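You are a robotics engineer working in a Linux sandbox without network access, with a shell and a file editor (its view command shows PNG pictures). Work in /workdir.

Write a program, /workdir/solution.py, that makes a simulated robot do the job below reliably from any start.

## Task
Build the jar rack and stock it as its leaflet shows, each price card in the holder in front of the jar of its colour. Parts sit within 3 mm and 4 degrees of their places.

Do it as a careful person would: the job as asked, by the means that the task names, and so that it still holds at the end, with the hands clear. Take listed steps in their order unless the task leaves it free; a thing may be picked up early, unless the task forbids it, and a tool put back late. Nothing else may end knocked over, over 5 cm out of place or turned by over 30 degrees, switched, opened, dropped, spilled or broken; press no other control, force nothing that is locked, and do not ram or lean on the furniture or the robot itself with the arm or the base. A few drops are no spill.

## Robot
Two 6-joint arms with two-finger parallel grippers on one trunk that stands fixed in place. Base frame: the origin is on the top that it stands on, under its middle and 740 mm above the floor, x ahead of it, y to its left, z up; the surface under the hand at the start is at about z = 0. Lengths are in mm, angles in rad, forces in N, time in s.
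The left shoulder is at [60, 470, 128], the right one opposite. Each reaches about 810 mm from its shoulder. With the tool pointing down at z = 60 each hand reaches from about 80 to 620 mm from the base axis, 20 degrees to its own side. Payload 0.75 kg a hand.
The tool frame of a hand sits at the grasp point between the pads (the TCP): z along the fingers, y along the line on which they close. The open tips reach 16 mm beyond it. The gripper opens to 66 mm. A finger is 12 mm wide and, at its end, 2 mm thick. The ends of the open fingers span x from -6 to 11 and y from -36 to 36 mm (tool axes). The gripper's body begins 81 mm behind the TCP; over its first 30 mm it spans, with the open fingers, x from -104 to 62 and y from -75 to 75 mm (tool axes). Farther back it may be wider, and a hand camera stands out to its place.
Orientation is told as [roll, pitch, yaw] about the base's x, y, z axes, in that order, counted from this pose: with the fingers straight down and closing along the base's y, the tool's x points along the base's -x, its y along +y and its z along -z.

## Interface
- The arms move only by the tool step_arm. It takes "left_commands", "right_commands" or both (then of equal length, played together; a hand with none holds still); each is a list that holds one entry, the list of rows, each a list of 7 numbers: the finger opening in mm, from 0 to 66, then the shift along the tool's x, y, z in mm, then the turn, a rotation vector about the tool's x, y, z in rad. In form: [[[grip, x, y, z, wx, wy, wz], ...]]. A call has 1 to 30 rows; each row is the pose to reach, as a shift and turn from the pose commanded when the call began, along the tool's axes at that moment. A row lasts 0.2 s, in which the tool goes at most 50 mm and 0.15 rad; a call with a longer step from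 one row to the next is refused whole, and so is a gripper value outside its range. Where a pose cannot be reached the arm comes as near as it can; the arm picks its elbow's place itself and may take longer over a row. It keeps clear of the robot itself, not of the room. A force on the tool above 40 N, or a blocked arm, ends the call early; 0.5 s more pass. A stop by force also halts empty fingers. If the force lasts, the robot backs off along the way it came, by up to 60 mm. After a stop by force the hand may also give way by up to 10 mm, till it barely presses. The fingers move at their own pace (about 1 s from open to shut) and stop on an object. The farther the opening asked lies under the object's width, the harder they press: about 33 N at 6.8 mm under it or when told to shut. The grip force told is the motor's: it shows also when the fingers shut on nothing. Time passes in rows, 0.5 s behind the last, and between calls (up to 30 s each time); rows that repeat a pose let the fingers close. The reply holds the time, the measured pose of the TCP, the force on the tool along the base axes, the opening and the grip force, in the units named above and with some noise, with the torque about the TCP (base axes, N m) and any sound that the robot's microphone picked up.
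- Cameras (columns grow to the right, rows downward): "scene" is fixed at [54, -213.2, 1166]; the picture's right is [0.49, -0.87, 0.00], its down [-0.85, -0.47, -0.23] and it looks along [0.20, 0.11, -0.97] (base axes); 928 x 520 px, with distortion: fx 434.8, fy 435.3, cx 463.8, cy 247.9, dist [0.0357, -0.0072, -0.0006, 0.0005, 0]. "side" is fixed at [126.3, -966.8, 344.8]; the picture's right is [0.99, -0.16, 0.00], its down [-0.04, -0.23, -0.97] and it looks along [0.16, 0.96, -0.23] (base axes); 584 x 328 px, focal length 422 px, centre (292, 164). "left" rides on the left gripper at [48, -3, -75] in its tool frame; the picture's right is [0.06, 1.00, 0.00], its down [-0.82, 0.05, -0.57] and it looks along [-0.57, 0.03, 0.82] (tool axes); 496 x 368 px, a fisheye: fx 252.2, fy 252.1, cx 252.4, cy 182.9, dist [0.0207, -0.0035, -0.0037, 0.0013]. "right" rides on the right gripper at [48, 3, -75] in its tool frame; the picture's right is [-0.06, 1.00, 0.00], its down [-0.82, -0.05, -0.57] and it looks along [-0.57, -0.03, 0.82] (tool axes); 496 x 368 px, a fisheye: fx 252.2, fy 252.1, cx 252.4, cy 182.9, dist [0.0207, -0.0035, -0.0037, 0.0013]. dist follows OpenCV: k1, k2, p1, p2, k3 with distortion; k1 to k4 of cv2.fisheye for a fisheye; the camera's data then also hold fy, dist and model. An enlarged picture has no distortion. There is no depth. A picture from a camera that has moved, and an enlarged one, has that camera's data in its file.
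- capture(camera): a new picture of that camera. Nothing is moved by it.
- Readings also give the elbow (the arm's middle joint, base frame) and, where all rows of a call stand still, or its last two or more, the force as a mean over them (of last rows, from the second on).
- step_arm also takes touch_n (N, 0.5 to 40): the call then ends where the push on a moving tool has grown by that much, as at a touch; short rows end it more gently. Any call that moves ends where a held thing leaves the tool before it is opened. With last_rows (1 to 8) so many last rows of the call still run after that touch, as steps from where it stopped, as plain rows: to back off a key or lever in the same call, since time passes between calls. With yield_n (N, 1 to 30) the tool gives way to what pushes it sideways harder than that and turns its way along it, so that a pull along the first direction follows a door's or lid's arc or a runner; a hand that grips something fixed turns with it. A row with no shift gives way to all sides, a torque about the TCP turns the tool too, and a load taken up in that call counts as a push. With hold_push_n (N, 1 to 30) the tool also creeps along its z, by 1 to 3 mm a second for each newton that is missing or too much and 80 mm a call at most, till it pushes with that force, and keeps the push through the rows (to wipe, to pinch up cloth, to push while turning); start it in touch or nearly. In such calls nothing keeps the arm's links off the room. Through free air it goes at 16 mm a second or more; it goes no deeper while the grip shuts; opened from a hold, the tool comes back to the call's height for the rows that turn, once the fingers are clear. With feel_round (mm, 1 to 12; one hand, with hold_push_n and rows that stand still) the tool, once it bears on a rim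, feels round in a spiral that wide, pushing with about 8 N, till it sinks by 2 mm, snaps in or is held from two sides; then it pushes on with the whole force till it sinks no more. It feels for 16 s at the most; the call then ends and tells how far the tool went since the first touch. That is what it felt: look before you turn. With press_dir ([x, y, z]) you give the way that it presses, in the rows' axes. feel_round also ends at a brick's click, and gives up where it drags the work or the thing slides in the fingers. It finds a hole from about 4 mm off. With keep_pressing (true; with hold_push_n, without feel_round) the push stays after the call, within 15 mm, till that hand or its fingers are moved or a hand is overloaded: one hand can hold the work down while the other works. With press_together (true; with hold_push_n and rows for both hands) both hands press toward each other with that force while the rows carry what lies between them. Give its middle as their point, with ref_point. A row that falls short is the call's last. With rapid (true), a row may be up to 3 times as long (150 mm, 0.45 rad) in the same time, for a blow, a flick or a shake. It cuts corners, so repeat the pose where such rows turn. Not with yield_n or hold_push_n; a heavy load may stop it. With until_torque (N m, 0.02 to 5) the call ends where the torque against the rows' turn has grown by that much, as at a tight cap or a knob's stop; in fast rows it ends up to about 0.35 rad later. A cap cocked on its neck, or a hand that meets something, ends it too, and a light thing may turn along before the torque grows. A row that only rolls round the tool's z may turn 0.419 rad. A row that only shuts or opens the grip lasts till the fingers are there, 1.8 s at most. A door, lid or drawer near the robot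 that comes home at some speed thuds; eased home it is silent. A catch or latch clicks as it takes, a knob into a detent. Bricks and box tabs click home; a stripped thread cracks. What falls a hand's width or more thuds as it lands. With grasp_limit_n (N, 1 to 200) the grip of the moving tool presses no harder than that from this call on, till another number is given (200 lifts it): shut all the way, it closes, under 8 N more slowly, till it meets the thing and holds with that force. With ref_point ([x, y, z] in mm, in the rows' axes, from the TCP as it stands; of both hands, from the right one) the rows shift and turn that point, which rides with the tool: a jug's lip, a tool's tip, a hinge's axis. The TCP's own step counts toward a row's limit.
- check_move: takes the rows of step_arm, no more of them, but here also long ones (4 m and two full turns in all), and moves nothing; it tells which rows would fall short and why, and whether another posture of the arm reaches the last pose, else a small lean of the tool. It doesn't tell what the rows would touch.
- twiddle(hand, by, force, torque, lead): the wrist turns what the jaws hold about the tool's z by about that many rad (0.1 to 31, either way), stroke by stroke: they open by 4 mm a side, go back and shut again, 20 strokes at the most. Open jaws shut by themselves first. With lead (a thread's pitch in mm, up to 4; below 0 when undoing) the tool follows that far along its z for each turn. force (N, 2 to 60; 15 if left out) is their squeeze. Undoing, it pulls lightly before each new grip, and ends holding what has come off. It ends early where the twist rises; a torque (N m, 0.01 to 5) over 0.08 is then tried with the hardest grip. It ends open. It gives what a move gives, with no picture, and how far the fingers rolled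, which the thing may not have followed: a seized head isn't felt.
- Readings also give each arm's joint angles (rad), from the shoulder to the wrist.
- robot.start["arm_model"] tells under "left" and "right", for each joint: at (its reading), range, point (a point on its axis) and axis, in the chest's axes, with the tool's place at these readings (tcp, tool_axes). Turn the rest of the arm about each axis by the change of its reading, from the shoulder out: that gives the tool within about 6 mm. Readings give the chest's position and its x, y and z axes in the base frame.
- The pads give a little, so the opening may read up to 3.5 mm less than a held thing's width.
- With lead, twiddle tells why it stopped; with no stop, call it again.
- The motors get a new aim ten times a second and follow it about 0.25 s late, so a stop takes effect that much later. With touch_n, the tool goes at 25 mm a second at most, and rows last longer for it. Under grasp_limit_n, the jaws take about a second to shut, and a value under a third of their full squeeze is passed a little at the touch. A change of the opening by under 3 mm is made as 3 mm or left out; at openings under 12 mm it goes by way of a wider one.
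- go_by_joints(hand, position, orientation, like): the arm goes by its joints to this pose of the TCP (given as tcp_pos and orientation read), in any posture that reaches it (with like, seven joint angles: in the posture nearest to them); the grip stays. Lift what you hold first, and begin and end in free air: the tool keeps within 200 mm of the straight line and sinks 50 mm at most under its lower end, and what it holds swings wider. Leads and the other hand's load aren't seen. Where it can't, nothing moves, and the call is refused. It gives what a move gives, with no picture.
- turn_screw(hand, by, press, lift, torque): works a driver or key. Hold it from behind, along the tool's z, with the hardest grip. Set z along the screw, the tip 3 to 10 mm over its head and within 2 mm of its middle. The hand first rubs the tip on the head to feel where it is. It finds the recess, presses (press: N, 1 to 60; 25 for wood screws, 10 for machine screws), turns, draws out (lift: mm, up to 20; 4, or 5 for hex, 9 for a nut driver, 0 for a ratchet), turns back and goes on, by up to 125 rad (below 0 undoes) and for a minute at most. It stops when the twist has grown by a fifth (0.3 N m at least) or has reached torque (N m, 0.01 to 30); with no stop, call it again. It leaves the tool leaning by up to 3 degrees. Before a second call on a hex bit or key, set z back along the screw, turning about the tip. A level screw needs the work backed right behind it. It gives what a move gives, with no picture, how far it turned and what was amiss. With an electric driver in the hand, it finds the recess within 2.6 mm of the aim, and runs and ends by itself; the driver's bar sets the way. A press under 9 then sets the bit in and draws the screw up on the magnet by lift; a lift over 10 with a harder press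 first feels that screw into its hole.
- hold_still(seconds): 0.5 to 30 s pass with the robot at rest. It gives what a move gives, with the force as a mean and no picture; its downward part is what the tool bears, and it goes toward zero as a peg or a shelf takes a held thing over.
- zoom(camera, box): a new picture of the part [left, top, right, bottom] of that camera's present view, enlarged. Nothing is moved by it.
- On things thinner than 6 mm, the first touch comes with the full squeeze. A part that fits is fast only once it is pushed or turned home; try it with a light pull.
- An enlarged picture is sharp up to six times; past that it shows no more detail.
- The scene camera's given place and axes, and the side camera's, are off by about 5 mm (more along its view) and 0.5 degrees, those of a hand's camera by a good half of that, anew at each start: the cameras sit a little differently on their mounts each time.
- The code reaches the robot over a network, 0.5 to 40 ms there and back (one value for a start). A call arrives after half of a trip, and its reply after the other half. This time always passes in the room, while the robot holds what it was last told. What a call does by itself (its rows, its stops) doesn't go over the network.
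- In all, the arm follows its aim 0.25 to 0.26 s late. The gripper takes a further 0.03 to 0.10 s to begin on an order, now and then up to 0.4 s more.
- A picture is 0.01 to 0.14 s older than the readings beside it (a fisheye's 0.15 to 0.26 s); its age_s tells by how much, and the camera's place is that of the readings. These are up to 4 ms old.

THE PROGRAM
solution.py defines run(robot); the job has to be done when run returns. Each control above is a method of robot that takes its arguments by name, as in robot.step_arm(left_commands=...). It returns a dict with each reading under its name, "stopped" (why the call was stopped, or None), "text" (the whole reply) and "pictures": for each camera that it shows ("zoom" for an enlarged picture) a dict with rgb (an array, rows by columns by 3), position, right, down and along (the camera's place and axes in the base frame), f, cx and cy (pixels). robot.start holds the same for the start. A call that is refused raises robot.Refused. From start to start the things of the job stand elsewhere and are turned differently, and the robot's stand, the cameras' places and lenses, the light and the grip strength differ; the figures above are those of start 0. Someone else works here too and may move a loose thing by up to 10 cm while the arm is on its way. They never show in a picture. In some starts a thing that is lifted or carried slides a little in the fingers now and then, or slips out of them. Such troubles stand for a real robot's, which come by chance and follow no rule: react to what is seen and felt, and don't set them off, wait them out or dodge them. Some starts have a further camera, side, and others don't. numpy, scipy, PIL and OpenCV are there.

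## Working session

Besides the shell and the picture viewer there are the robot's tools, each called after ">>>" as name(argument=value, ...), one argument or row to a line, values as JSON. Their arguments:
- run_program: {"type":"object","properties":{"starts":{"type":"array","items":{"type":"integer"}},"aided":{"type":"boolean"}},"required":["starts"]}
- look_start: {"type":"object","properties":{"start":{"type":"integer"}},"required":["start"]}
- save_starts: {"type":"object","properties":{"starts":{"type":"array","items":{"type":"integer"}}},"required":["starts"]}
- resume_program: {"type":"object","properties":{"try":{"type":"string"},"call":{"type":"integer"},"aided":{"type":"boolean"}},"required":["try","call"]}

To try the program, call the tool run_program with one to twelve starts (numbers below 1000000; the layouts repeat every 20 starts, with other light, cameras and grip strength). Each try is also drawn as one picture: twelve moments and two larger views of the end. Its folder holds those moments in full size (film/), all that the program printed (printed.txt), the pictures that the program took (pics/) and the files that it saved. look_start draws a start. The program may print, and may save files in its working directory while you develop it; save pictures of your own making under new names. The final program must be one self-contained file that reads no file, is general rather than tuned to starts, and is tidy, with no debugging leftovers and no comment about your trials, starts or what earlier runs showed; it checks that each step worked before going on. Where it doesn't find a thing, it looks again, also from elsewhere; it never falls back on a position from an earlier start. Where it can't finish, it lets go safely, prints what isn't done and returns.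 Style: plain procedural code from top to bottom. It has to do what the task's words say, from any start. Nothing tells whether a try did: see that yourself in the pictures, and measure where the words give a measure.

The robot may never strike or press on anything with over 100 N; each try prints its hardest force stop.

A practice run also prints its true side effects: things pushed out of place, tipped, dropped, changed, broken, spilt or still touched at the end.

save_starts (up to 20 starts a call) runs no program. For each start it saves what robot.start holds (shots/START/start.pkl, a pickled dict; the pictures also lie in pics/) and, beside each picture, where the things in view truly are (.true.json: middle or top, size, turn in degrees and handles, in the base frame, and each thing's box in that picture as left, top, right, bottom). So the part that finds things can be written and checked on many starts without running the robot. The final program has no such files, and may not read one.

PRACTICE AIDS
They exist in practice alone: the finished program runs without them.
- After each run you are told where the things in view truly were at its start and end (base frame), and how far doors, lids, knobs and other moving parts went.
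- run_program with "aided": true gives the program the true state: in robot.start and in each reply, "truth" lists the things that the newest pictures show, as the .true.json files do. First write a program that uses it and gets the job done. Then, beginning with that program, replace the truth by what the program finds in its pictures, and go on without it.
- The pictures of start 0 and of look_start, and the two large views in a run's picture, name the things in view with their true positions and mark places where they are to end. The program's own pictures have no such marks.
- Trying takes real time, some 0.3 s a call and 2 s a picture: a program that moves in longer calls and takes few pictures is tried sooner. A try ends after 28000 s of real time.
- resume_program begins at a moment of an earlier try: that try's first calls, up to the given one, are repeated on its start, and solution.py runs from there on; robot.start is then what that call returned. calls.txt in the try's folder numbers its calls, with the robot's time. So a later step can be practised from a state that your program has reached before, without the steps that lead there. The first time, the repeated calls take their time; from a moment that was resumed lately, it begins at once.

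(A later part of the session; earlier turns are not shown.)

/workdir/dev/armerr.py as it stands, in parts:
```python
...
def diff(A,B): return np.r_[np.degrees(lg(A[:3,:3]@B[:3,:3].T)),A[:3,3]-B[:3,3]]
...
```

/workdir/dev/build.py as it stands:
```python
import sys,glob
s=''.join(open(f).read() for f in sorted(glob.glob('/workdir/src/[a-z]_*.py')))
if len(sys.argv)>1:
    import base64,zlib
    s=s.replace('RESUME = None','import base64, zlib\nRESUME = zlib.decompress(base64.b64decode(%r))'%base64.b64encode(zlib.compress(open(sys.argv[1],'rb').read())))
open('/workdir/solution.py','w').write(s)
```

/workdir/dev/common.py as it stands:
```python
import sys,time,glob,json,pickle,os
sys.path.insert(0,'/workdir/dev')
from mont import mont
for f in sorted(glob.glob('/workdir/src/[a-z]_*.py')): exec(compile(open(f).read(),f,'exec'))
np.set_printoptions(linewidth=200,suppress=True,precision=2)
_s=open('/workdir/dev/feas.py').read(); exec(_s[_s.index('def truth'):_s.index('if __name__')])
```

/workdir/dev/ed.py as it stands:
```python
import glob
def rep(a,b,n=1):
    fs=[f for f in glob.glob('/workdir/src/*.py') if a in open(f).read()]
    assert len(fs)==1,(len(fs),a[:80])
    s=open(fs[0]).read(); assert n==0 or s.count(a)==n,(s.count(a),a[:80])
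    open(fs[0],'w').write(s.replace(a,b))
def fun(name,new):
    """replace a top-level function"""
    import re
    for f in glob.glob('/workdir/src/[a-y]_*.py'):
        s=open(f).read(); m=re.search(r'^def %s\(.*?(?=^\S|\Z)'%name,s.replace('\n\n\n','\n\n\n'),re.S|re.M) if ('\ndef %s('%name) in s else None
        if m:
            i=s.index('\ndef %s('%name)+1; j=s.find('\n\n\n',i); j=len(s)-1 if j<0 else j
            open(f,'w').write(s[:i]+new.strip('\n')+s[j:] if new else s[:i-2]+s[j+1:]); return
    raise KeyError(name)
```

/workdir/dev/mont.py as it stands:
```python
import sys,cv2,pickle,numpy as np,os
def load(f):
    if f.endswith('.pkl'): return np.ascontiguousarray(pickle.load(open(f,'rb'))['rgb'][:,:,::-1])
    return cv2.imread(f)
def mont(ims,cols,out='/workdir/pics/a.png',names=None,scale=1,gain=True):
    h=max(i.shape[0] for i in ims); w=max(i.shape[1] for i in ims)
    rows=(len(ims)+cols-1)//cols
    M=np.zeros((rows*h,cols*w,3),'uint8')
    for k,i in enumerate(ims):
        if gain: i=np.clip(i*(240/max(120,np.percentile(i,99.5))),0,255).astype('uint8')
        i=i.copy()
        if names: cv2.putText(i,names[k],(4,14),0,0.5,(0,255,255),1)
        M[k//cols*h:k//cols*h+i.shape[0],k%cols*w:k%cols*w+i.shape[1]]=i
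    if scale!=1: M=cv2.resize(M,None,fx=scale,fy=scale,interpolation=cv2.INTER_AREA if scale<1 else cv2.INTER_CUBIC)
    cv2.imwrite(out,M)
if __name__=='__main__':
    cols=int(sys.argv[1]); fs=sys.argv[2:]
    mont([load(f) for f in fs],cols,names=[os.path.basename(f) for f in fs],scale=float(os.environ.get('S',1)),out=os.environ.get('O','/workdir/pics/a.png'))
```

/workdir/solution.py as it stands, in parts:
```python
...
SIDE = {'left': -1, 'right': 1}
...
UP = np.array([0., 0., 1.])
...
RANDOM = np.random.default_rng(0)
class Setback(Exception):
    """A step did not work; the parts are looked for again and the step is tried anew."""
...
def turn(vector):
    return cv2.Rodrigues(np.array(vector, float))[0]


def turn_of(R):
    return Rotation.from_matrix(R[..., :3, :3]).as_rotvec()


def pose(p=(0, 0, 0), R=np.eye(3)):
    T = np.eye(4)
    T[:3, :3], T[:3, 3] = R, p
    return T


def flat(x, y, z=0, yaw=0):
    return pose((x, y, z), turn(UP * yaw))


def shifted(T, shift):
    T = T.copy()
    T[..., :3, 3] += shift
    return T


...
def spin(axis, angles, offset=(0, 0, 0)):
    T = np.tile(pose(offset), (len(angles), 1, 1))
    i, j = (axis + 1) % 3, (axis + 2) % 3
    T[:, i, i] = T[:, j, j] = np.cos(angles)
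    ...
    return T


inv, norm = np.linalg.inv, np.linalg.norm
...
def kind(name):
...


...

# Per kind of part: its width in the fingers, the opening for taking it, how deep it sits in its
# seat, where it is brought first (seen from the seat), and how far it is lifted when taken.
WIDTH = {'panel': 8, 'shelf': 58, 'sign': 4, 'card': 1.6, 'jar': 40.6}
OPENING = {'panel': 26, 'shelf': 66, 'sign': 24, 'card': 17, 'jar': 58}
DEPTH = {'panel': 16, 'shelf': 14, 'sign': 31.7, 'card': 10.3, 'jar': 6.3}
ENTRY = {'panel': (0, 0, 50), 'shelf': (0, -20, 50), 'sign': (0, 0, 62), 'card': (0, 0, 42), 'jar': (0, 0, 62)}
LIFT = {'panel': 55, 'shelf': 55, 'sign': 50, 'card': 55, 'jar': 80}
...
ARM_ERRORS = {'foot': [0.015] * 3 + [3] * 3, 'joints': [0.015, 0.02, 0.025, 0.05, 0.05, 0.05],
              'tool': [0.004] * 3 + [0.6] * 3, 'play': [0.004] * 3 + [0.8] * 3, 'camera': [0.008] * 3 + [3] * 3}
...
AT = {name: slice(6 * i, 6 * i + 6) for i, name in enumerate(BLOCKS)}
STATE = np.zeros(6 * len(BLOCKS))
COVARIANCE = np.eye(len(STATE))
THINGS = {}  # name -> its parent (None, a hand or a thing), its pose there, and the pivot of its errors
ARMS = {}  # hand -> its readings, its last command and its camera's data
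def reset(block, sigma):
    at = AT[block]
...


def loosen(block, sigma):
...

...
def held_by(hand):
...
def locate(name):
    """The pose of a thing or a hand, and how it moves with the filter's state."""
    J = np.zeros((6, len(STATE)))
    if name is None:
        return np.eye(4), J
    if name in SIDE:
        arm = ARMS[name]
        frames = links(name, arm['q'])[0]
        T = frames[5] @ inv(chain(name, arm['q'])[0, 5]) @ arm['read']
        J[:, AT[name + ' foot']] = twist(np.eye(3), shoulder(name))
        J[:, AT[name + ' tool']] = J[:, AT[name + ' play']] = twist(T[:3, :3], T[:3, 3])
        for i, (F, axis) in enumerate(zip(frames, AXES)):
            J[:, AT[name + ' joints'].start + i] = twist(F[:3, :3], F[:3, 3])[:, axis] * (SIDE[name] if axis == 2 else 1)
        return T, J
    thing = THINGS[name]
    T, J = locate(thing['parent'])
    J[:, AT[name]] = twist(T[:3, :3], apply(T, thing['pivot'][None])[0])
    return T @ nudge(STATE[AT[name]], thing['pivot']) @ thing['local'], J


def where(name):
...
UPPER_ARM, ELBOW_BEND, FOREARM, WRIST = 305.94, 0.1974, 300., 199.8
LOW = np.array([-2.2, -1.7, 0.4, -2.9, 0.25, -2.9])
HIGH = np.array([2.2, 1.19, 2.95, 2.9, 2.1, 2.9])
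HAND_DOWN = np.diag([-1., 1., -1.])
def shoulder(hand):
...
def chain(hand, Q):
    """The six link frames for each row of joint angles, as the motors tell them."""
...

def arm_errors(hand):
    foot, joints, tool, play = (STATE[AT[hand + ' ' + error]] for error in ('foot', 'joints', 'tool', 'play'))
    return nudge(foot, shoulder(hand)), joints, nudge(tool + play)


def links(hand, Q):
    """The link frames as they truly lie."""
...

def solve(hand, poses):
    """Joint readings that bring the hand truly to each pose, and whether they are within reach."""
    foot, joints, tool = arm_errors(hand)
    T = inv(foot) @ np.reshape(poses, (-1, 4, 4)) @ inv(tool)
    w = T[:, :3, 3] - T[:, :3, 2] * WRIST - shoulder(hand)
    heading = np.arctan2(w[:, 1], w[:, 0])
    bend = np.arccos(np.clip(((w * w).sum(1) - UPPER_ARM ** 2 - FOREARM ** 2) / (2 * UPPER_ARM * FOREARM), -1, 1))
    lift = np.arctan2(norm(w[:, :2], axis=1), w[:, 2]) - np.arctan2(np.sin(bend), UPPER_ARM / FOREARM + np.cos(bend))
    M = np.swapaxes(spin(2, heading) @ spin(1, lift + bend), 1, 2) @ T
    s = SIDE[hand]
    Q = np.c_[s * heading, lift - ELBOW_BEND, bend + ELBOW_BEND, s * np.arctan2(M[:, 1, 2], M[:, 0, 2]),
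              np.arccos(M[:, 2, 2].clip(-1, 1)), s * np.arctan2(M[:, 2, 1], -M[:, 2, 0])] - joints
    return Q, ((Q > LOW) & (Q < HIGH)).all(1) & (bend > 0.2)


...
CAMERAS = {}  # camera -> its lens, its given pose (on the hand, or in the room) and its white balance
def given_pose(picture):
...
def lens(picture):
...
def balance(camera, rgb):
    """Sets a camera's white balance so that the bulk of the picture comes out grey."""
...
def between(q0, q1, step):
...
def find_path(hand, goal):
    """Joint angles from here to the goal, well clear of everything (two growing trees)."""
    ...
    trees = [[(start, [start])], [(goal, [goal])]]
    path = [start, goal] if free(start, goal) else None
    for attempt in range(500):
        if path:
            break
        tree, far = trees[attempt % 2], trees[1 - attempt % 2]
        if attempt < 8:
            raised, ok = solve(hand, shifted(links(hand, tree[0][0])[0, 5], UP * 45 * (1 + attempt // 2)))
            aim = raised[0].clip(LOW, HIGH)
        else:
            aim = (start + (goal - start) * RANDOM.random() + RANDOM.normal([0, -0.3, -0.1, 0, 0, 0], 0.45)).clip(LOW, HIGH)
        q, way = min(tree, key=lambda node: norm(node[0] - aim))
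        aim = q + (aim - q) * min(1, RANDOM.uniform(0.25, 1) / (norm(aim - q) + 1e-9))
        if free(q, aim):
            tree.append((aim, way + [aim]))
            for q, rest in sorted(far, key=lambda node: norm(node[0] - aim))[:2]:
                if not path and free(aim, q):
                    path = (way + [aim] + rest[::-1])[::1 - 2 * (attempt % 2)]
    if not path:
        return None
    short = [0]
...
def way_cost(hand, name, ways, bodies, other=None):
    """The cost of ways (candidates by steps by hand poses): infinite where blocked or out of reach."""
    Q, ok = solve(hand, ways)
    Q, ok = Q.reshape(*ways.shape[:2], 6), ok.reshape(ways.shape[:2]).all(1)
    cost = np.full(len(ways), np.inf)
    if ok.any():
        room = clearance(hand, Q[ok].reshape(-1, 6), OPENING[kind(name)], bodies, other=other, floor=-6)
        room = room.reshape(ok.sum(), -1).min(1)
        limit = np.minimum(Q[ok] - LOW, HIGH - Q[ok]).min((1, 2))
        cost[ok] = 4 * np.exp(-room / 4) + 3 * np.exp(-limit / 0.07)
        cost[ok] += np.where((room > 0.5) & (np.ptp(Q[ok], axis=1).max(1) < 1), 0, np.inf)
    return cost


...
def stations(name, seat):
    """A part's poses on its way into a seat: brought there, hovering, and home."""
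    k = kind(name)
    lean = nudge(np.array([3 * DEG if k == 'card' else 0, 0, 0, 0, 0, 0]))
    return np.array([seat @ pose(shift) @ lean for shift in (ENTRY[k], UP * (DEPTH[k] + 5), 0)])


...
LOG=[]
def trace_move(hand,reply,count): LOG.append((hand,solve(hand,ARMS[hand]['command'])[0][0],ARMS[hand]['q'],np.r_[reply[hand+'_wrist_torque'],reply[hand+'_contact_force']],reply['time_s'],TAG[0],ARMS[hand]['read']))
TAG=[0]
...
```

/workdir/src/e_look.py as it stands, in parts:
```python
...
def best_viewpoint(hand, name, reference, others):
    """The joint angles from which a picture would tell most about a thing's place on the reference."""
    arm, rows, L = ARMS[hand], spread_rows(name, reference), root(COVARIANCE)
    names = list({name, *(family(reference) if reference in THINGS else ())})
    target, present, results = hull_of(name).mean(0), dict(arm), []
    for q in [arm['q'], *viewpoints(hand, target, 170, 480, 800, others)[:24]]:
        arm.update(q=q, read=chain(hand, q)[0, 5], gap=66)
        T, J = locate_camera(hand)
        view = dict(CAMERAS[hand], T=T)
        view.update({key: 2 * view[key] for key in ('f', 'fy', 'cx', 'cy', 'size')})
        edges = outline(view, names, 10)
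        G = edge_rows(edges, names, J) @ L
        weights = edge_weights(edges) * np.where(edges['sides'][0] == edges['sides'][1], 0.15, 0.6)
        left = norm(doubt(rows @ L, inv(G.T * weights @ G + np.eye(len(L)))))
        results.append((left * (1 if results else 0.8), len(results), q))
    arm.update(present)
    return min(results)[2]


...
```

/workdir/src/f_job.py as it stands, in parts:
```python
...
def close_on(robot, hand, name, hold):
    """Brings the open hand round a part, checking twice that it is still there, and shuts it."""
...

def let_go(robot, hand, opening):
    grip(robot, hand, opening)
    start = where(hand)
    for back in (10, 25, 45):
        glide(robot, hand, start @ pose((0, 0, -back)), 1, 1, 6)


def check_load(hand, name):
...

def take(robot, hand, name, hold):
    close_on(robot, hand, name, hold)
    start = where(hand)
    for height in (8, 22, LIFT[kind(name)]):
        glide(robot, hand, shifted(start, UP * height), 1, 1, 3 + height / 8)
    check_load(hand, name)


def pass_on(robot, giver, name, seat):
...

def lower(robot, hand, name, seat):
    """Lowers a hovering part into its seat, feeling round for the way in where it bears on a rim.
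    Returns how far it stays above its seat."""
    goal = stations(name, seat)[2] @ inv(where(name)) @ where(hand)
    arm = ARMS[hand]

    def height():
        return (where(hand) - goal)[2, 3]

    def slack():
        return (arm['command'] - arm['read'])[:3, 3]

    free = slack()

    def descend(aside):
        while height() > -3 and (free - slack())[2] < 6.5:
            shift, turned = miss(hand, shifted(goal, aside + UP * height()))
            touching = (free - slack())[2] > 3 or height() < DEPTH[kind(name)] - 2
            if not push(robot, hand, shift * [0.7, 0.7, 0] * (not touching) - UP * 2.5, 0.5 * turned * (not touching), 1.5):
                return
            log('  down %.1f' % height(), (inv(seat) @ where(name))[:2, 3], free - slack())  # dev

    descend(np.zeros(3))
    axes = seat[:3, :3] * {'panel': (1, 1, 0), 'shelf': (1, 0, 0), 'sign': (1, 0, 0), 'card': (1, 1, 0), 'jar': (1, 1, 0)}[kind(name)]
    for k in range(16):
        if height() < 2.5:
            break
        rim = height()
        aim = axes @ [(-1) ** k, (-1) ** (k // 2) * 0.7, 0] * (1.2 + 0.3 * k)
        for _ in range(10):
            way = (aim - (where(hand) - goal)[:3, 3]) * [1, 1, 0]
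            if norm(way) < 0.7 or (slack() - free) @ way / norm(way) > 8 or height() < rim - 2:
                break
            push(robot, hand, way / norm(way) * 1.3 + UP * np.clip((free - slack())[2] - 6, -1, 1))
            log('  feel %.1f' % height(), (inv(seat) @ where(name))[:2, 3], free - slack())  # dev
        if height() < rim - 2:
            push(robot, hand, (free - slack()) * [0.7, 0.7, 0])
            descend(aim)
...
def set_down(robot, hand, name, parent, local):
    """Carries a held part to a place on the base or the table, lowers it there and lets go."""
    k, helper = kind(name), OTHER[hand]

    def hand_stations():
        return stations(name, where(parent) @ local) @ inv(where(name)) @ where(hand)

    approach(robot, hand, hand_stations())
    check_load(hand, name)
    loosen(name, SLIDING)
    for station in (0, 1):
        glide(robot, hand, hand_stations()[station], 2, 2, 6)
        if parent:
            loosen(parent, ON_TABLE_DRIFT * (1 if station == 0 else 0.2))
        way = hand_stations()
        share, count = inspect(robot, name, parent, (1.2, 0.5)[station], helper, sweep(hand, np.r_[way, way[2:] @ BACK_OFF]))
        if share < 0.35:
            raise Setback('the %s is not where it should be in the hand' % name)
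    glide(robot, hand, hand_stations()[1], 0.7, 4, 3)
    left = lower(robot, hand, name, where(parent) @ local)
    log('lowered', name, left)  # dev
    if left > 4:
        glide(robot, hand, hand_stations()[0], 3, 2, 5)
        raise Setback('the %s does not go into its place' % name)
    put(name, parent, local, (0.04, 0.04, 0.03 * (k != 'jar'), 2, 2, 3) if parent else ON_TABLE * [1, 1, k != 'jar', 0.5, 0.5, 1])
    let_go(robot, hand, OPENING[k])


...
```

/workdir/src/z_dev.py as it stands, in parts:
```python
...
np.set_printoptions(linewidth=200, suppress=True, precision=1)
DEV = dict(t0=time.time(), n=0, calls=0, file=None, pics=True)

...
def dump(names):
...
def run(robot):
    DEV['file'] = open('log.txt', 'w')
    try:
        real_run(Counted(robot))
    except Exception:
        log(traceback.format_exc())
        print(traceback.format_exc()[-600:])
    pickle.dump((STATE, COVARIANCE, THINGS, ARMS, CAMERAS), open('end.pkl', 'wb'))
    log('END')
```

```bash
cd /workdir; cat > src/d_move.py <<'E'


# ---------------------------------------------------------------- moving

FRICTION = np.array([2.8, 2, 6, 2.2, 2.2, 2.6]) / 1000


def note(reply):
    """Takes the readings from a reply. An arm that has moved has new play in its joints."""
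    for hand in SIDE:
        arm = ARMS.setdefault(hand, {})
        R = Rotation.from_euler('xyz', reply[hand + '_orientation']).as_matrix() @ HAND_DOWN
        read = pose(reply[hand + '_tcp_pos'], R)
        coarse, fine = np.delete(reply[hand + '_joint angles'], 2), unchain(hand, read)[0]
        q = fine if np.abs(fine - coarse).max() < 0.1 else coarse
        kept, play = np.exp(-np.abs(q - arm.get('q', q)).sum()), AT[hand + ' play']
        STATE[play] *= kept
        COVARIANCE[play] *= kept
        COVARIANCE[:, play] *= kept
        loosen(hand + ' play', np.array(ARM_ERRORS['play']) * np.sqrt(1 - kept ** 2))
        arm.update(q=q, read=read, gap=reply[hand + '_finger_gap'])
    return reply


def begin(start):
    THINGS.clear()
    reset('scene', [0.01] * 3 + [5, 5, 8])
    for hand, error in itertools.product(SIDE, ARM_ERRORS):
        reset(hand + ' ' + error, ARM_ERRORS[error])
    note(start)
    for camera in ('scene', *SIDE):
        picture = start['pictures'][camera]
        mounted_on = ARMS[camera]['read'] if camera in SIDE else np.eye(4)
        CAMERAS[camera] = dict(lens(picture), mount=inv(mounted_on) @ given_pose(picture))
        balance(camera, picture['rgb'])
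    for arm in ARMS.values():
        arm.update(command=arm['read'], opening=min(arm['gap'], 66), anchored=False)


def straight(start, end, step):
    """Poses along the straight way, no farther apart than the step."""
    shift, turned = (end - start)[:3, 3], turn_of(end @ inv(start))
    count = int(max(norm(shift), 330 * norm(turned)) / step) + 1
    return [pose(start[:3, 3] + t * shift, turn(t * turned) @ start[:3, :3]) for t in np.arange(1, count + 1) / count]


def send(robot, hand, poses, **options):
    """Plays poses of the hand, as the motors tell them."""
    arm = ARMS[hand]
    poses = np.concatenate([straight(a, b, 48) for a, b in zip([arm['command'], *poses], poses)])
    while len(poses):
        steps = inv(arm['command']) @ poses[:29]
        turns = turn_of(steps)
        count = np.argmax(np.r_[norm(turns, axis=1) > 2.6, True])
        rows = np.c_[np.full(len(steps), arm['opening']), steps[:, :3, 3], turns][:count].tolist()
        reply = note(robot.step_arm(**{hand + '_commands': [rows + rows[-1:]]}, **options))
        arm['command'], poses = poses[count - 1], poses[count:]
        trace_move(hand, reply, count)  # dev
        if reply['stopped'] or norm((arm['read'] - arm['command'])[:3, 3]) > 45:
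            arm.update(command=arm['read'], anchored=False, sense=np.zeros(6), trim=-lead(arm['q'], 0))
            raise Setback('the %s hand was stopped on its way' % hand)


def grip(robot, hand, opening, **options):
    ARMS[hand]['opening'] = opening
    send(robot, hand, [ARMS[hand]['command']], **options)


def lead(q, sense):
    """How far the soft joints have to be aimed ahead: for the arm's weight, and for their friction."""
    elbow, forearm = UPPER_ARM * np.sin(q[1] + ELBOW_BEND), FOREARM * np.sin(q[1] + q[2])
    sag = np.array([0, 68 * elbow + 28 * forearm, 28 * forearm, 0, 0, 0]) / 1e6
    return (FRICTION + [0, 0.5 * abs(sag[1]), 0, 0, 0, 0]) * sense - sag


def steer(robot, hand, Q, learning):
    """Leads the joints through the rows of angles, and learns from what they leave over."""
    arm, aims = ARMS[hand], []
    for q, before in zip(Q, [arm['q'], *Q]):
        arm['sense'] = np.clip(arm['sense'] + (q - before) / 0.001, -1, 1)
        arm['trim'] = arm['trim'] * np.exp(-np.abs(q - before).sum() / 1.5)
        aims.append(q + lead(q, arm['sense']) + arm['trim'])
    trace_steer(hand, Q, aims)  # dev
    send(robot, hand, chain(hand, aims)[:, 5])
    trace_steer(hand, None, learning)  # dev
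    arm['trim'] = arm['trim'] + learning * (Q[-1] - arm['q'])


def miss(hand, target):
    """How far the hand is off the target, in mm, counting its turn as well."""
    T = where(hand)
    return max(norm((T - target)[:3, 3] * [1, 1, 0.5]), 90 * norm(turn_of(target @ inv(T))))


def glide(robot, hand, target, within=1.0, tries=1, step=8, learning=0.6):
    """Goes straight to the target, and again while the hand is not near enough."""
    for _ in range(tries):
        if miss(hand, target) > within:
            steer(robot, hand, solve(hand, straight(where(hand), target, step))[0], learning)


def go_by_joints(robot, hand, q):
    T = chain(hand, q)[0, 5]
    note(robot.go_by_joints(hand=hand, position=T[:3, 3].tolist(), like=np.insert(q, 2, 0).tolist(),
                            orientation=Rotation.from_matrix(T[:3, :3] @ HAND_DOWN).as_euler('xyz').tolist()))
    ARMS[hand].update(command=T, anchored=True, sense=np.zeros(6), trim=np.zeros(6))


def travel(robot, hand, target):
    """Takes the hand through free air to the target."""
    Q, ok = solve(hand, target)
    path = find_path(hand, Q[0]) if ok[0] else None
    if path is None:
        raise Setback('no free way for the %s hand' % hand)
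    rows = []
    for q0, q1 in zip(path, path[1:]):
        Q = between(q0, q1, 3)
        T = chain(hand, Q)[:, 5]
        length = np.r_[0, np.cumsum(np.maximum(norm(np.diff(T[:, :3, 3], axis=0), axis=1) / 30,
                                               norm(turn_of(inv(T[:-1]) @ T[1:]), axis=1) / 0.11))]
        ease = np.linspace(0, 1, int(1.2 * length[-1]) + 3)[1:]
        ease -= 0.2 * np.sin(2 * np.pi * ease) / (2 * np.pi)
        rows += list(q0 + (q1 - q0) * np.interp(ease * length[-1], length, np.linspace(0, 1, len(Q)))[:, None])
    steer(robot, hand, rows, 0.6)


def parking(hand, heading=1.1):
    return flat(*shoulder(hand)[:2], 0, -SIDE[hand] * heading) @ pose((270, 0, 290), HAND_DOWN)


def park(robot, hand, heading=1.1):
    if miss(hand, parking(hand, heading)) > 40:
        travel(robot, hand, parking(hand, heading))
    if not ARMS[hand]['anchored']:
        go_by_joints(robot, hand, ARMS[hand]['q'])


def rise(robot):
    """Lifts both hands from where they start and swings them out of the scene camera's way."""
    for hand in SIDE:
        T = ARMS[hand]['read']
        inward = (shoulder(hand) - T[:3, 3]) * [1, 1, 0]
        send(robot, hand, straight(T, shifted(T, UP * max(0, 340 - T[2, 3]) + inward * max(0, 1 - 430 / norm(inward))), 25))
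    for hand in SIDE:
        go_by_joints(robot, hand, unchain(hand, shifted(parking(hand), UP * 30))[0])
E
PYTHONPATH=/workdir/dev python3 - <<'E'
from ed import *
fun('solve','''
def solve(hand, poses):
    """Joint readings that bring the hand truly to each pose, and whether they are within reach."""
    foot, joints, tool = arm_errors(hand)
    Q = unchain(hand, inv(foot) @ np.reshape(poses, (-1, 4, 4)) @ inv(tool))
    return Q - joints, ((Q - joints > LOW) & (Q - joints < HIGH)).all(1) & (Q[:, 2] > LOW[2])
''')
rep('''def arm_errors(hand):''','''def unchain(hand, poses):
    """The joint angles for poses of the hand, as the motors tell them."""
    T, s = np.reshape(poses, (-1, 4, 4)), SIDE[hand]
    w = T[:, :3, 3] - T[:, :3, 2] * WRIST - shoulder(hand)
    heading = np.arctan2(w[:, 1], w[:, 0])
    bend = np.arccos(np.clip(((w * w).sum(1) - UPPER_ARM ** 2 - FOREARM ** 2) / (2 * UPPER_ARM * FOREARM), -1, 1))
    lift = np.arctan2(norm(w[:, :2], axis=1), w[:, 2]) - np.arctan2(np.sin(bend), UPPER_ARM / FOREARM + np.cos(bend))
    M = np.swapaxes(spin(2, heading) @ spin(1, lift + bend), 1, 2) @ T
    return np.c_[s * heading, lift - ELBOW_BEND, bend + ELBOW_BEND, s * np.arctan2(M[:, 1, 2], M[:, 0, 2]),
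                 np.arccos(M[:, 2, 2].clip(-1, 1)), s * np.arctan2(M[:, 2, 1], -M[:, 2, 0])]


def arm_errors(hand):''')
rep('''        arm = ARMS[name]
        frames = links(name, arm['q'])[0]
        T = frames[5] @ inv(chain(name, arm['q'])[0, 5]) @ arm['read']
''','''        frames = links(name, ARMS[name]['q'])[0]
        T = frames[5]
''')
rep("        arm.update(q=q, read=chain(hand, q)[0, 5], gap=66)","        arm.update(q=q, gap=66)")
rep("cost[ok] = 4 * np.exp(-room / 4) + 3 * np.exp(-limit / 0.07)","cost[ok] = 4 * np.exp(-room / 4) + 3 * np.exp(-limit / 0.07) + 3 * np.exp((LOW[2] - Q[ok, :, 2].min(1)) / 0.2)")
rep("            aim = raised[0].clip(LOW, HIGH)\n","            aim = raised[0]\n")
rep("RANDOM.normal([0, -0.3, -0.1, 0, 0, 0], 0.45)).clip(LOW, HIGH)\n","RANDOM.normal([0, -0.3, -0.1, 0, 0, 0], 0.45))\n        aim = aim.clip(LOW + 0.2, HIGH - 0.1)\n")
rep("aim = (start + (goal - start) * RANDOM.random() + RANDOM.normal([0, -0.3, -0.1, 0, 0, 0], 0.45))","aim = start + (goal - start) * RANDOM.random() + RANDOM.normal([0, -0.3, -0.1, 0, 0, 0], 0.45)")
rep("DEPTH = {'panel': 16, 'shelf': 14, 'sign': 31.7, 'card': 10.3, 'jar': 6.3}","RIMS = {'panel': (16,), 'shelf': (14,), 'sign': (31.7, 9.6), 'card': (10.3,), 'jar': (6.3,)}")
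rep("# Per kind of part: its width in the fingers, the opening for taking it, how deep it sits in its\n# seat, where","# Per kind of part: its width in the fingers, the opening for taking it, the heights over its seat at\n# which it can catch, where")
rep("UP * (DEPTH[k] + 5)","UP * (RIMS[k][0] + 5)")
fun('let_go','''
def let_go(robot, hand, opening):
    grip(robot, hand, opening)
    start = where(hand)
    for back in (20, 45):
        glide(robot, hand, start @ pose((0, 0, -back)), step=6)
''')
fun('take','''
def take(robot, hand, name, hold):
    close_on(robot, hand, name, hold)
    start = where(hand)
    for height in (20, LIFT[kind(name)]):
        glide(robot, hand, shifted(start, UP * height), step=3 + height / 8)
    check_load(hand, name)
''')
fun('lower','''
def lower(robot, hand, name, seat):
    """Lowers a hovering part into its seat. Where it bears on a rim, it is lifted and tried a
    little to the side. Returns how far it stays above its seat."""
    goal, k = stations(name, seat)[2] @ inv(where(name)) @ where(hand), kind(name)
    aside = np.zeros(3)

    def height():
        return (where(hand) - goal)[2, 3]

    for rim in RIMS[k]:
        for attempt in range(14):
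            if attempt:
                angle = attempt * (2.4 if k in ('panel', 'card', 'jar') else np.pi)
                aside = seat[:3, :3] @ [np.cos(angle), np.sin(angle), 0] * (0.6 + 0.2 * attempt)
                glide(robot, hand, shifted(where(hand), UP * (rim + 4 - height())), step=4, learning=0)
            glide(robot, hand, shifted(goal, aside + UP * (rim + 3)), 0.6, 5 if rim == RIMS[k][0] else 2, 4)
            log('  hover %.1f' % height(), (inv(seat) @ where(name))[:2, 3])  # dev
            glide(robot, hand, shifted(goal, aside + UP * (rim - 7)), step=3, learning=0)
            log('  peck %.1f' % height(), (inv(seat) @ where(name))[:2, 3])  # dev
            if height() < rim - 3.3:
                break
        else:
            return height()
    glide(robot, hand, shifted(where(hand), UP * (-5 - height())), step=3, learning=0)
    left = height()
    log('  home %.1f' % height(), (inv(seat) @ where(name))[:2, 3])  # dev
    steer(robot, hand, [ARMS[hand]['q']], 0)
    return left
''')
rep("    glide(robot, hand, hand_stations()[1], 0.7, 4, 3)\n","")
rep("def trace_move(","""def trace_steer(hand, Q, aims):
    if Q is not None:
        DEV['steer'].append([hand, ARMS[hand]['q'], np.array(Q)[-2:], np.array(aims)[-1], ARMS[hand]['sense'], held_by(hand), DEV['calls']])
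    else:
        DEV['steer'][-1] += [ARMS[hand]['q'], aims]


def trace_move(""")
rep("file=None, pics=True)","file=None, pics=True, steer=[])")
rep("    log('END')","    pickle.dump(DEV['steer'], open('steer.pkl', 'wb'))\n    log('END')")
E
python3 dev/build.py; python3 -c "
import ast,sys
ast.parse(open('/workdir/solution.py').read())"; python3 -m pyflakes solution.py 2>/dev/null | head; grep -n "DEPTH\|push(" solution.py
```

```text
(no output)
```

>>> run_program(
  starts=[2,6],
)

```text
start 2: the program ran to its end; ended at 139 s after 68 calls; force stops 0; side effects: none; picture: runs/016_start2/film.png
truly, at the start (base frame, mm): jar rack base middle [245.0, -20.0, 15.0], turned 157.0 degrees; stepped side panel middle [526.0, 247.0, 104.0], turned -97.0 degrees; stepped side panel middle [517.0, 178.0, 104.0], turned -97.0 degrees; jar shelf middle [326.0, 360.0, 9.0], turned 83.0 degrees; jar shelf middle [581.0, 339.0, 9.0], turned -3.0 degrees; rack sign middle [472.0, -17.0, 36.0], turned -80.0 degrees; red sweet jar middle [320.0, -335.0, 30.0], turned -95.0 degrees; red price card middle [419.0, -382.0, 25.0], turned -100.0 degrees; yellow sweet jar middle [198.0, -248.0, 30.0], turned -125.0 degrees; yellow price card middle [461.0, -389.0, 25.0], turned -100.0 degrees; green sweet jar middle [307.0, -202.0, 30.0], turned -110.0 degrees; green price card middle [442.0, -248.0, 25.0], turned -100.0 degrees; purple sweet jar middle [235.0, -433.0, 30.0], turned -71.0 degrees; purple price card middle [473.0, -322.0, 25.0], turned -100.0 degrees; pink sweet jar middle [312.0, -416.0, 30.0], turned -145.0 degrees; pink price card middle [430.0, -315.0, 25.0], turned -100.0 degrees
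truly, at the end (base frame, mm): jar rack base middle [245.0, -20.0, 15.0], turned 157.0 degrees; stepped side panel middle [526.0, 247.0, 104.0], turned -97.0 degrees; stepped side panel middle [517.0, 178.0, 104.0], turned -97.0 degrees; jar shelf middle [326.0, 360.0, 9.0], turned 83.0 degrees; jar shelf middle [581.0, 339.0, 9.0], turned -3.0 degrees; rack sign middle [472.0, -17.0, 36.0], turned -80.0 degrees; red sweet jar middle [320.0, -335.0, 30.0], turned -95.0 degrees; red price card middle [419.0, -382.0, 25.0], turned -100.0 degrees; yellow sweet jar middle [198.0, -248.0, 30.0], turned -125.0 degrees; yellow price card middle [461.0, -389.0, 25.0], turned -100.0 degrees; green sweet jar middle [307.0, -202.0, 30.0], turned -110.0 degrees; green price card middle [442.0, -248.0, 25.0], turned -100.0 degrees; purple sweet jar middle [235.0, -433.0, 30.0], turned -71.0 degrees; purple price card middle [473.0, -322.0, 25.0], turned -100.0 degrees; pink sweet jar middle [312.0, -416.0, 30.0], turned -145.0 degrees; pink price card middle [430.0, -315.0, 25.0], turned -100.0 degrees
Traceback (most recent call last):
  File "solution.py", line 1542, in run
    real_run(Counted(robot))
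    ~~~~~~~~^^^^^^^^^^^^^^^^
  File "solution.py", line 1458, in run
    read_cards(robot)
    ~~~~~~~~~~^^^^^^^
  File "solution.py", line 1187, in read_cards
    stand = where('card stand')
  File "solution.py", line 263, in where
    return locate(name)[0]
           ~~~~~~^^^^^^
  File "solution.py", line 253, in locate
    thing = THINGS[name]
            ~~~~~~^^^^^^
KeyError: 'card stand'

start 6: the program ran to its end; ended at 168 s after 91 calls; force stops 0; side effects: none; picture: runs/016_start6/film.png
truly, at the start (base frame, mm): jar rack base middle [194.0, -120.0, 15.0], turned -75.0 degrees; stepped side panel middle [460.0, 202.0, 104.0], turned -62.0 degrees; stepped side panel middle [493.0, 140.0, 104.0], turned -62.0 degrees; jar shelf middle [299.0, 272.0, 9.0], turned -78.0 degrees; jar shelf middle [140.0, 228.0, 9.0], turned -89.0 degrees; rack sign middle [388.0, -160.0, 36.0], turned -84.0 degrees; red sweet jar middle [340.0, -433.0, 30.0], turned -84.0 degrees; red price card middle [451.0, -485.0, 25.0], turned -92.0 degrees; yellow sweet jar middle [250.0, -334.0, 30.0], turned 162.0 degrees; yellow price card middle [494.0, -486.0, 25.0], turned -92.0 degrees; green sweet jar middle [359.0, -363.0, 30.0], turned -84.0 degrees; green price card middle [455.0, -349.0, 25.0], turned -92.0 degrees; purple sweet jar middle [212.0, -536.0, 30.0], turned -92.0 degrees; purple price card middle [496.0, -419.0, 25.0], turned -92.0 degrees; pink sweet jar middle [348.0, -545.0, 30.0], turned -101.0 degrees; pink price card middle [453.0, -417.0, 25.0], turned -92.0 degrees
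truly, at the end (base frame, mm): jar rack base middle [194.0, -120.0, 15.0], turned -75.0 degrees; stepped side panel middle [461.0, 202.0, 104.0], turned -62.0 degrees; stepped side panel middle [163.0, -2.0, 108.0], turned -75.0 degrees; jar shelf middle [299.0, 272.0, 9.0], turned -78.0 degrees; jar shelf middle [140.0, 228.0, 9.0], turned -89.0 degrees; rack sign middle [388.0, -160.0, 36.0], turned -84.0 degrees; red sweet jar middle [340.0, -433.0, 30.0], turned -84.0 degrees; red price card middle [451.0, -485.0, 25.0], turned -92.0 degrees; yellow sweet jar middle [250.0, -334.0, 30.0], turned 162.0 degrees; yellow price card middle [494.0, -486.0, 25.0], turned -92.0 degrees; green sweet jar middle [359.0, -363.0, 30.0], turned -84.0 degrees; green price card middle [455.0, -349.0, 25.0], turned -92.0 degrees; purple sweet jar middle [212.0, -536.0, 30.0], turned -92.0 degrees; purple price card middle [496.0, -419.0, 25.0], turned -92.0 degrees; pink sweet jar middle [348.0, -545.0, 30.0], turned -101.0 degrees; pink price card middle [453.0, -417.0, 25.0], turned -92.0 degrees
Traceback (most recent call last):
  File "solution.py", line 1542, in run
    real_run(Counted(robot))
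    ~~~~~~~~^^^^^^^^^^^^^^^^
  File "solution.py", line 1465, in run
    deliver(robot, name, local)
    ~~~~~~~^^^^^^^^^^^^^^^^^^^^
  File "solution.py", line 1447, in deliver
    raise Setback('the %s does not sit in its place' % name)
<run_path>.Setback: the panel 2 does not sit in its place
```

```bash
cd /workdir; cut -c1-220 runs/016_start2/log.txt | head -32; echo; sed -n '/CHECKPOINT/,$p' runs/016_start6/log.txt | cut -c1-200 | head -50
```

```text
   6   10 find base 0.72 0.54
   7   13 find panel stand 0.28 0.67
   8   15 find card stand 0.31
   9   16 find card stand 0.09
  10   17 find card stand 0.17
  11   19 find sign stand 0.69
  12   21 find shelf 1 0.52 0.92
  13   25 find shelf 2 0.93 0.84
  14   26 find purple jar 0.62
  15   27 find pink jar 0.76
  16   28 find blue jar 0.70
  17   29 find red jar 0.63
  18   30 find yellow jar 0.78
  19   32 find green jar 0.62
  23   38 find card stand 0.26
  24   39 find card stand 0.17
  25   41 find card stand 0.14
  29   51 find card stand 0.38
  30   52 find card stand 0.07
  31   53 find card stand 0.15
  31   53 missing ['card stand']
  35   62    pic 1 left f252 base 0.85/127 panelst 0.60/74 panel1 0.76/30 panel2 0.75/15 signst 0.49/25 sign 0.63/71 shelf1 0.68/53
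  37   68    pic 2 left f252 base 0.46/60 panelst 0.51/71 panel1 0.93/11 panel2 0.92/15 signst 0.56/11 sign 0.00/17 shelf1 0.90/39 shelf2 0.87/107
  39   73    pic 3 left f252 base 0.73/129 panelst 0.55/20 panel1 0.94/11 panel2 0.93/29 signst 0.79/50 sign 0.34/51 shelf1 0.57/3 shelf2 0.78/25
  42   82    pic 4 left f252 base 0.91/11 panelst 0.73/35 panel2 0.89/28 signst 0.55/10 sign 0.38/29 shelf1 0.75/15 shelf2 0.81/100
  44   86    pic 5 left f252 base 0.76/144 panelst 0.77/29 panel1 0.91/12 panel2 0.88/13 signst 0.68/21 sign 0.91/54
  46   91    pic 6 left f252 base 0.91/151 panelst 0.74/55 panel1 0.87/26 panel2 0.85/9 sign 0.82/27 shelf1 0.68/16 shelf2 0.80/33
  48   95    pic 7 left f252 base 0.61/101 shelf1 0.93/29 shelf2 0.92/79
  53  106    pic 8 right f252 base 0.80/131 panelst 0.72/56 panel1 0.84/18 panel2 0.82/20 signst 0.74/22 sign 0.79/32 shelf1 0.83/8 shelf2 0.66/6 yellowjar 0.93/3
  55  111    pic 9 right f252 base 0.67/134 panelst 0.83/51 panel1 0.89/28 panel2 0.84/24 signst 0.65/18 sign 0.68/22 shelf1 0.92/5 shelf2 0.67/7 greenjar 0.92/5
  57  114    pic 10 right f252 base 0.82/116 panelst 0.73/53 panel1 0.81/9 panel2 0.73/17 signst 0.37/36 sign 0.20/47 shelf1 0.68/22 shelf2 0.81/6
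  59  120    pic 11 right f252 base 0.54/66 panelst 0.69/30 panel1 0.93/10 panel2 0.86/11 signst 0.62/10 sign 0.87/16 shelf2 0.73/4 purplejar 0.92/3

  58  121 CHECKPOINT
  58  122 plan panel 2 2.46 left
  62  129    pic 17 left f321 panelst 0.82/52 panel1 0.92/48 panel2 0.88/114
  63  130    pic 18 scene f2660 panelst 0.61/116 panel1 0.82/40 panel2 0.73/36
  63  130 inspect panel 2 [[0.9, 113.8], [0.0, 0.0], [0.7, 35.6]] [0.8 1.2 0.7]
  65  132    pic 19 left f220 panelst 0.78/41 panel1 0.92/39 panel2 0.92/102
  66  133    pic 20 scene f2814 panelst 0.66/166 panel1 0.80/47 panel2 0.82/38 sign 0.05/37 shelf1 0.94/4
  66  133 inspect panel 2 [[0.9, 102.0], [0.0, 0.0], [0.8, 38.4]] [0.8 1.2 0.7]
  68  135 at grip panel 2 [-0.   0.  -0.2] [0.5 0.1 0.3]
  74  147    pic 21 left f252 base 0.86/44 panelst 0.83/19 panel2 0.94/45 cardst 0.79/7 signst 0.84/28 sign 0.79/58 shelf1 0.69/58 shelf2 0.84/12 bluecard 0.00/4
  75  148    pic 22 scene f2817 base 0.92/174 panel2 0.89/19 shelf2 0.89/17
  75  148 inspect panel 2 [[0.9, 44.6], [0.0, 0.0], [0.9, 19.0]] [0.4 0.7 0.9]
  77  151    pic 23 left f252 base 0.88/45 panelst 0.93/9 panel2 0.93/47 cardst 0.35/5 signst 0.82/30 sign 0.81/56 shelf1 0.62/61 shelf2 0.87/14
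  78  152    pic 24 scene f2817 base 0.91/163 panel2 0.92/18 shelf2 0.90/12
  80  158    pic 25 right f333 base 0.68/82 panelst 0.88/8 panel2 0.93/106 shelf1 0.70/37
  81  159    pic 26 scene f2817 base 0.91/162 panel2 0.92/17 shelf2 0.88/11
  81  159 inspect panel 2 [[0.9, 46.6], [0.0, 0.0], [0.9, 17.6], [0.9, 105.8], [0.9, 16.6]] [0.2 0.2 0.2]
  82  161   hover 18.4 [-0.1 -0.3]
  83  162   peck 7.4 [-0.9  1. ]
  84  164   home -0.2 [0.  1.3]
  85  166 lowered panel 2 -0.24
  89  170    pic 27 left f308 base 0.86/47 panelst 0.76/23 panel2 0.92/115 signst 0.70/18 sign 0.85/33 shelf1 0.61/56 shelf2 0.77/5
  90  171    pic 28 right f323 base 0.74/102 panelst 0.80/11 panel2 0.65/87 shelf1 0.70/34 shelf2 0.64/3
  91  172    pic 29 scene f2817 base 0.89/159 panel2 0.88/8
  91  172 inspect panel 2 [[0.9, 114.8], [0.7, 87.4], [0.9, 7.6]] [0.3 0.2 0.3]
  91  172 seated panel 2 0.81 209.80 [-0.2 -0.3 -0.4] [-0.3  1.1  3.1]
  91  172 Traceback (most recent call last):
  File "solution.py", line 1542, in run
    real_run(Counted(robot))
    ~~~~~~~~^^^^^^^^^^^^^^^^
  File "solution.py", line 1465, in run
    deliver(robot, name, local)
    ~~~~~~~^^^^^^^^^^^^^^^^^^^^
  File "solution.py", line 1447, in deliver
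    raise Setback('the %s does not sit in its place' % name)
<run_path>.Setback: the panel 2 does not sit in its place

  91  172 END
```

```bash
cd /workdir; S=1 python3 dev/mont.py 2 runs/016_start6/v027.jpg runs/016_start6/v028.jpg; ls runs/016_start2/pics | head -30 | tr '\n' ' '; O=pics/b.png S=0.6 python3 dev/mont.py 2 runs/016_start2/pics/009_zoom.png runs/016_start2/pics/030_zoom.png
```

```text
000_left.json 000_left.png 000_right.json 000_right.png 000_scene.json 000_scene.png 000_side.json 000_side.png 006_scene.json 006_scene.png 007_zoom.json 007_zoom.png 008_zoom.json 008_zoom.png 009_zoom.json 009_zoom.png 010_zoom.json 010_zoom.png 011_zoom.json 011_zoom.png 012_zoom.json 012_zoom.png 013_zoom.json 013_zoom.png 014_zoom.json 014_zoom.png 016_zoom.json 016_zoom.png 017_zoom.json 017_zoom.png [ WARN:0@0.034] global loadsave.cpp:275 findDecoder imread_('runs/016_start2/pics/030_zoom.png'): can't open/read file: check file path/integrity
Traceback (most recent call last):
  File "/workdir/dev/mont.py", line 18, in <module>
    mont([load(f) for f in fs],cols,names=[os.path.basename(f) for f in fs],scale=float(os.environ.get('S',1)),out=os.environ.get('O','/workdir/pics/a.png'))
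    ~~~~^^^^^^^^^^^^^^^^^^^^^^^^^^^^^^^^^^^^^^^^^^^^^^^^^^^^^^^^^^^^^^^^^^^^^^^^^^^^^^^^^^^^^^^^^^^^^^^^^^^^^^^^^^^^^^^^^^^^^^^^^^^^^^^^^^^^^^^^^^^^^^^^^^^^^
  File "/workdir/dev/mont.py", line 6, in mont
    h=max(i.shape[0] for i in ims); w=max(i.shape[1] for i in ims)
  File "/workdir/dev/mont.py", line 6, in <genexpr>
    h=max(i.shape[0] for i in ims); w=max(i.shape[1] for i in ims)
          ^^^^^^^
AttributeError: 'NoneType' object has no attribute 'shape'
```

View /workdir/pics/a.png

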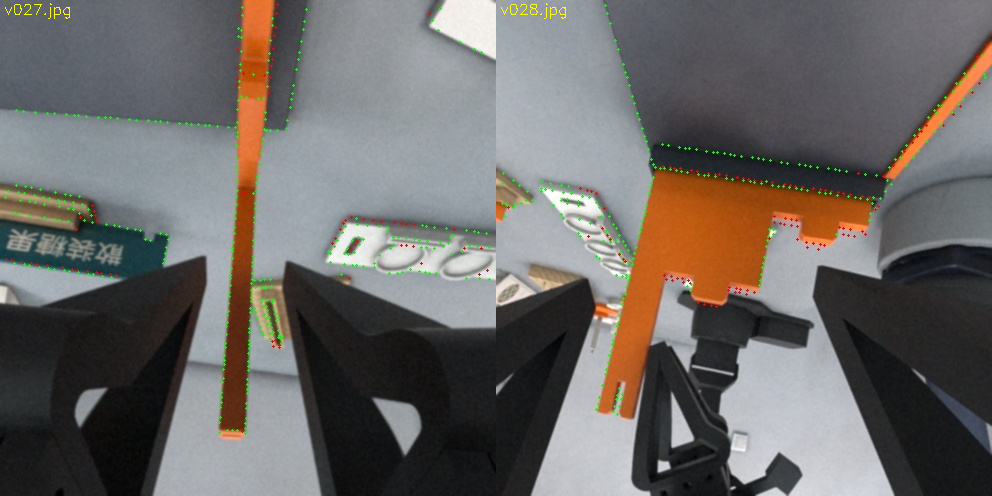

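View /workdir/pics/b.png

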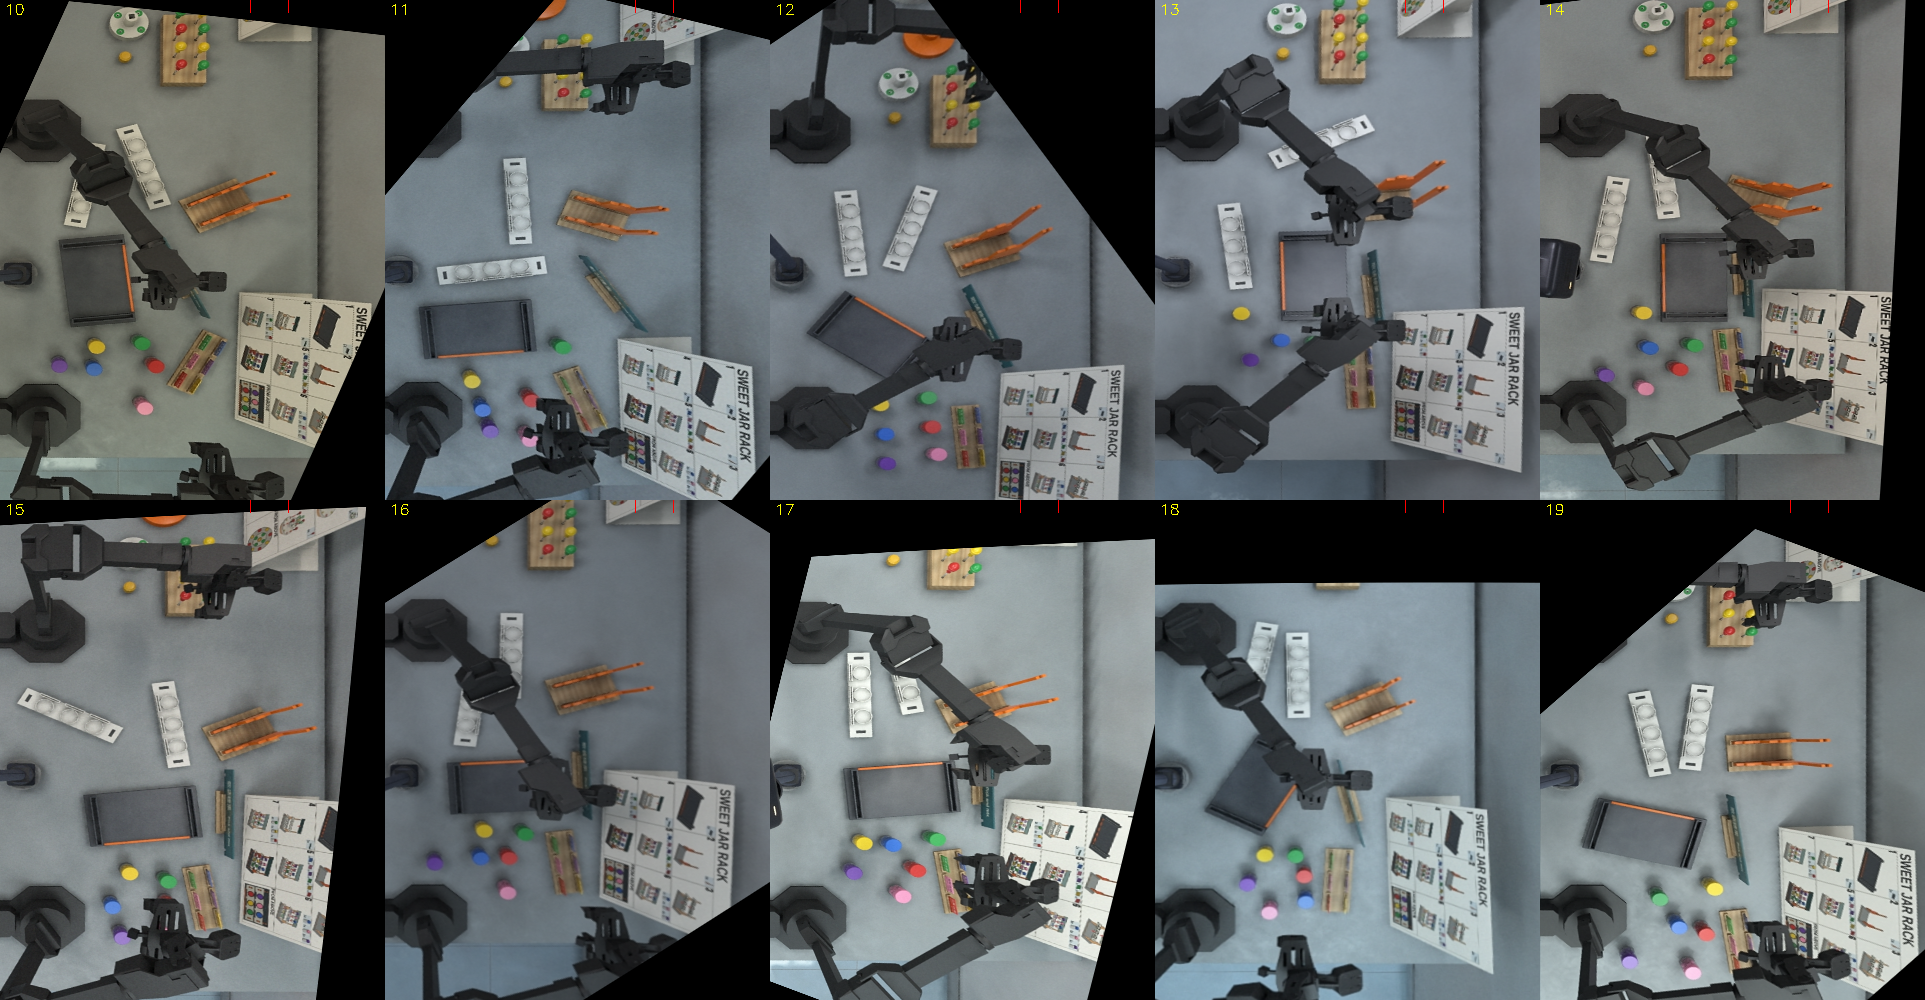

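```bash
cd /workdir; S=0.6 python3 dev/mont.py 2 runs/016_start2/pics/009_zoom.png runs/016_start2/pics/024_zoom.png; cat dev/tdet.py
```

```text
from common import *
SPEC={'base':(['dark'],290,170,18),'shelf':(['white'],280,58,8),'panel stand':(['wood','orange'],120,165,15),'sign stand':(['wood','teal'],140,44,15),'card stand':(['wood','red','yellow','green','pink','purple','blue'],205,67,12)}
for c in UPPER_ROW+LOWER_ROW: SPEC[c+' jar']=([c],36,36,58)
for s in range(20):
    st=pickle.load(open(f'/workdir/shots/{s}/start.pkl','rb')); begin(st); v=make_view('scene',st['pictures']['scene']); tr=truth(s); line=''; t=time.time()
    for n,sp in SPEC.items():
        ks=patches(v,*sp)
        for m in [m for m in tr if m==n or (n=='shelf' and 'shelf' in m)]:
            T=tr[m]; yaw=np.arctan2(T[1,0],T[0,0])
            hit=[i for i,k in enumerate(ks) if np.hypot(k[1]-T[0,3],k[2]-T[1,3])<30 and (sp[1]==sp[2] or abs(np.sin(k[3]-yaw))<0.15)]
            line+=' %s:'%m[:3]+('%d/%.0f'%(hit[0],ks[hit[0]][0]*10) if hit else '---')
    print(s,line,'%.1f'%(time.time()-t),CAMERAS['scene']['gain'])[ WARN:0@0.032] global loadsave.cpp:275 findDecoder imread_('runs/016_start2/pics/024_zoom.png'): can't open/read file: check file path/integrity
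Traceback (most recent call last):
  File "/workdir/dev/mont.py", line 18, in <module>
    mont([load(f) for f in fs],cols,names=[os.path.basename(f) for f in fs],scale=float(os.environ.get('S',1)),out=os.environ.get('O','/workdir/pics/a.png'))
    ~~~~^^^^^^^^^^^^^^^^^^^^^^^^^^^^^^^^^^^^^^^^^^^^^^^^^^^^^^^^^^^^^^^^^^^^^^^^^^^^^^^^^^^^^^^^^^^^^^^^^^^^^^^^^^^^^^^^^^^^^^^^^^^^^^^^^^^^^^^^^^^^^^^^^^^^^
  File "/workdir/dev/mont.py", line 6, in mont
    h=max(i.shape[0] for i in ims); w=max(i.shape[1] for i in ims)
  File "/workdir/dev/mont.py", line 6, in <genexpr>
    h=max(i.shape[0] for i in ims); w=max(i.shape[1] for i in ims)
          ^^^^^^^
AttributeError: 'NoneType' object has no attribute 'shape'
```

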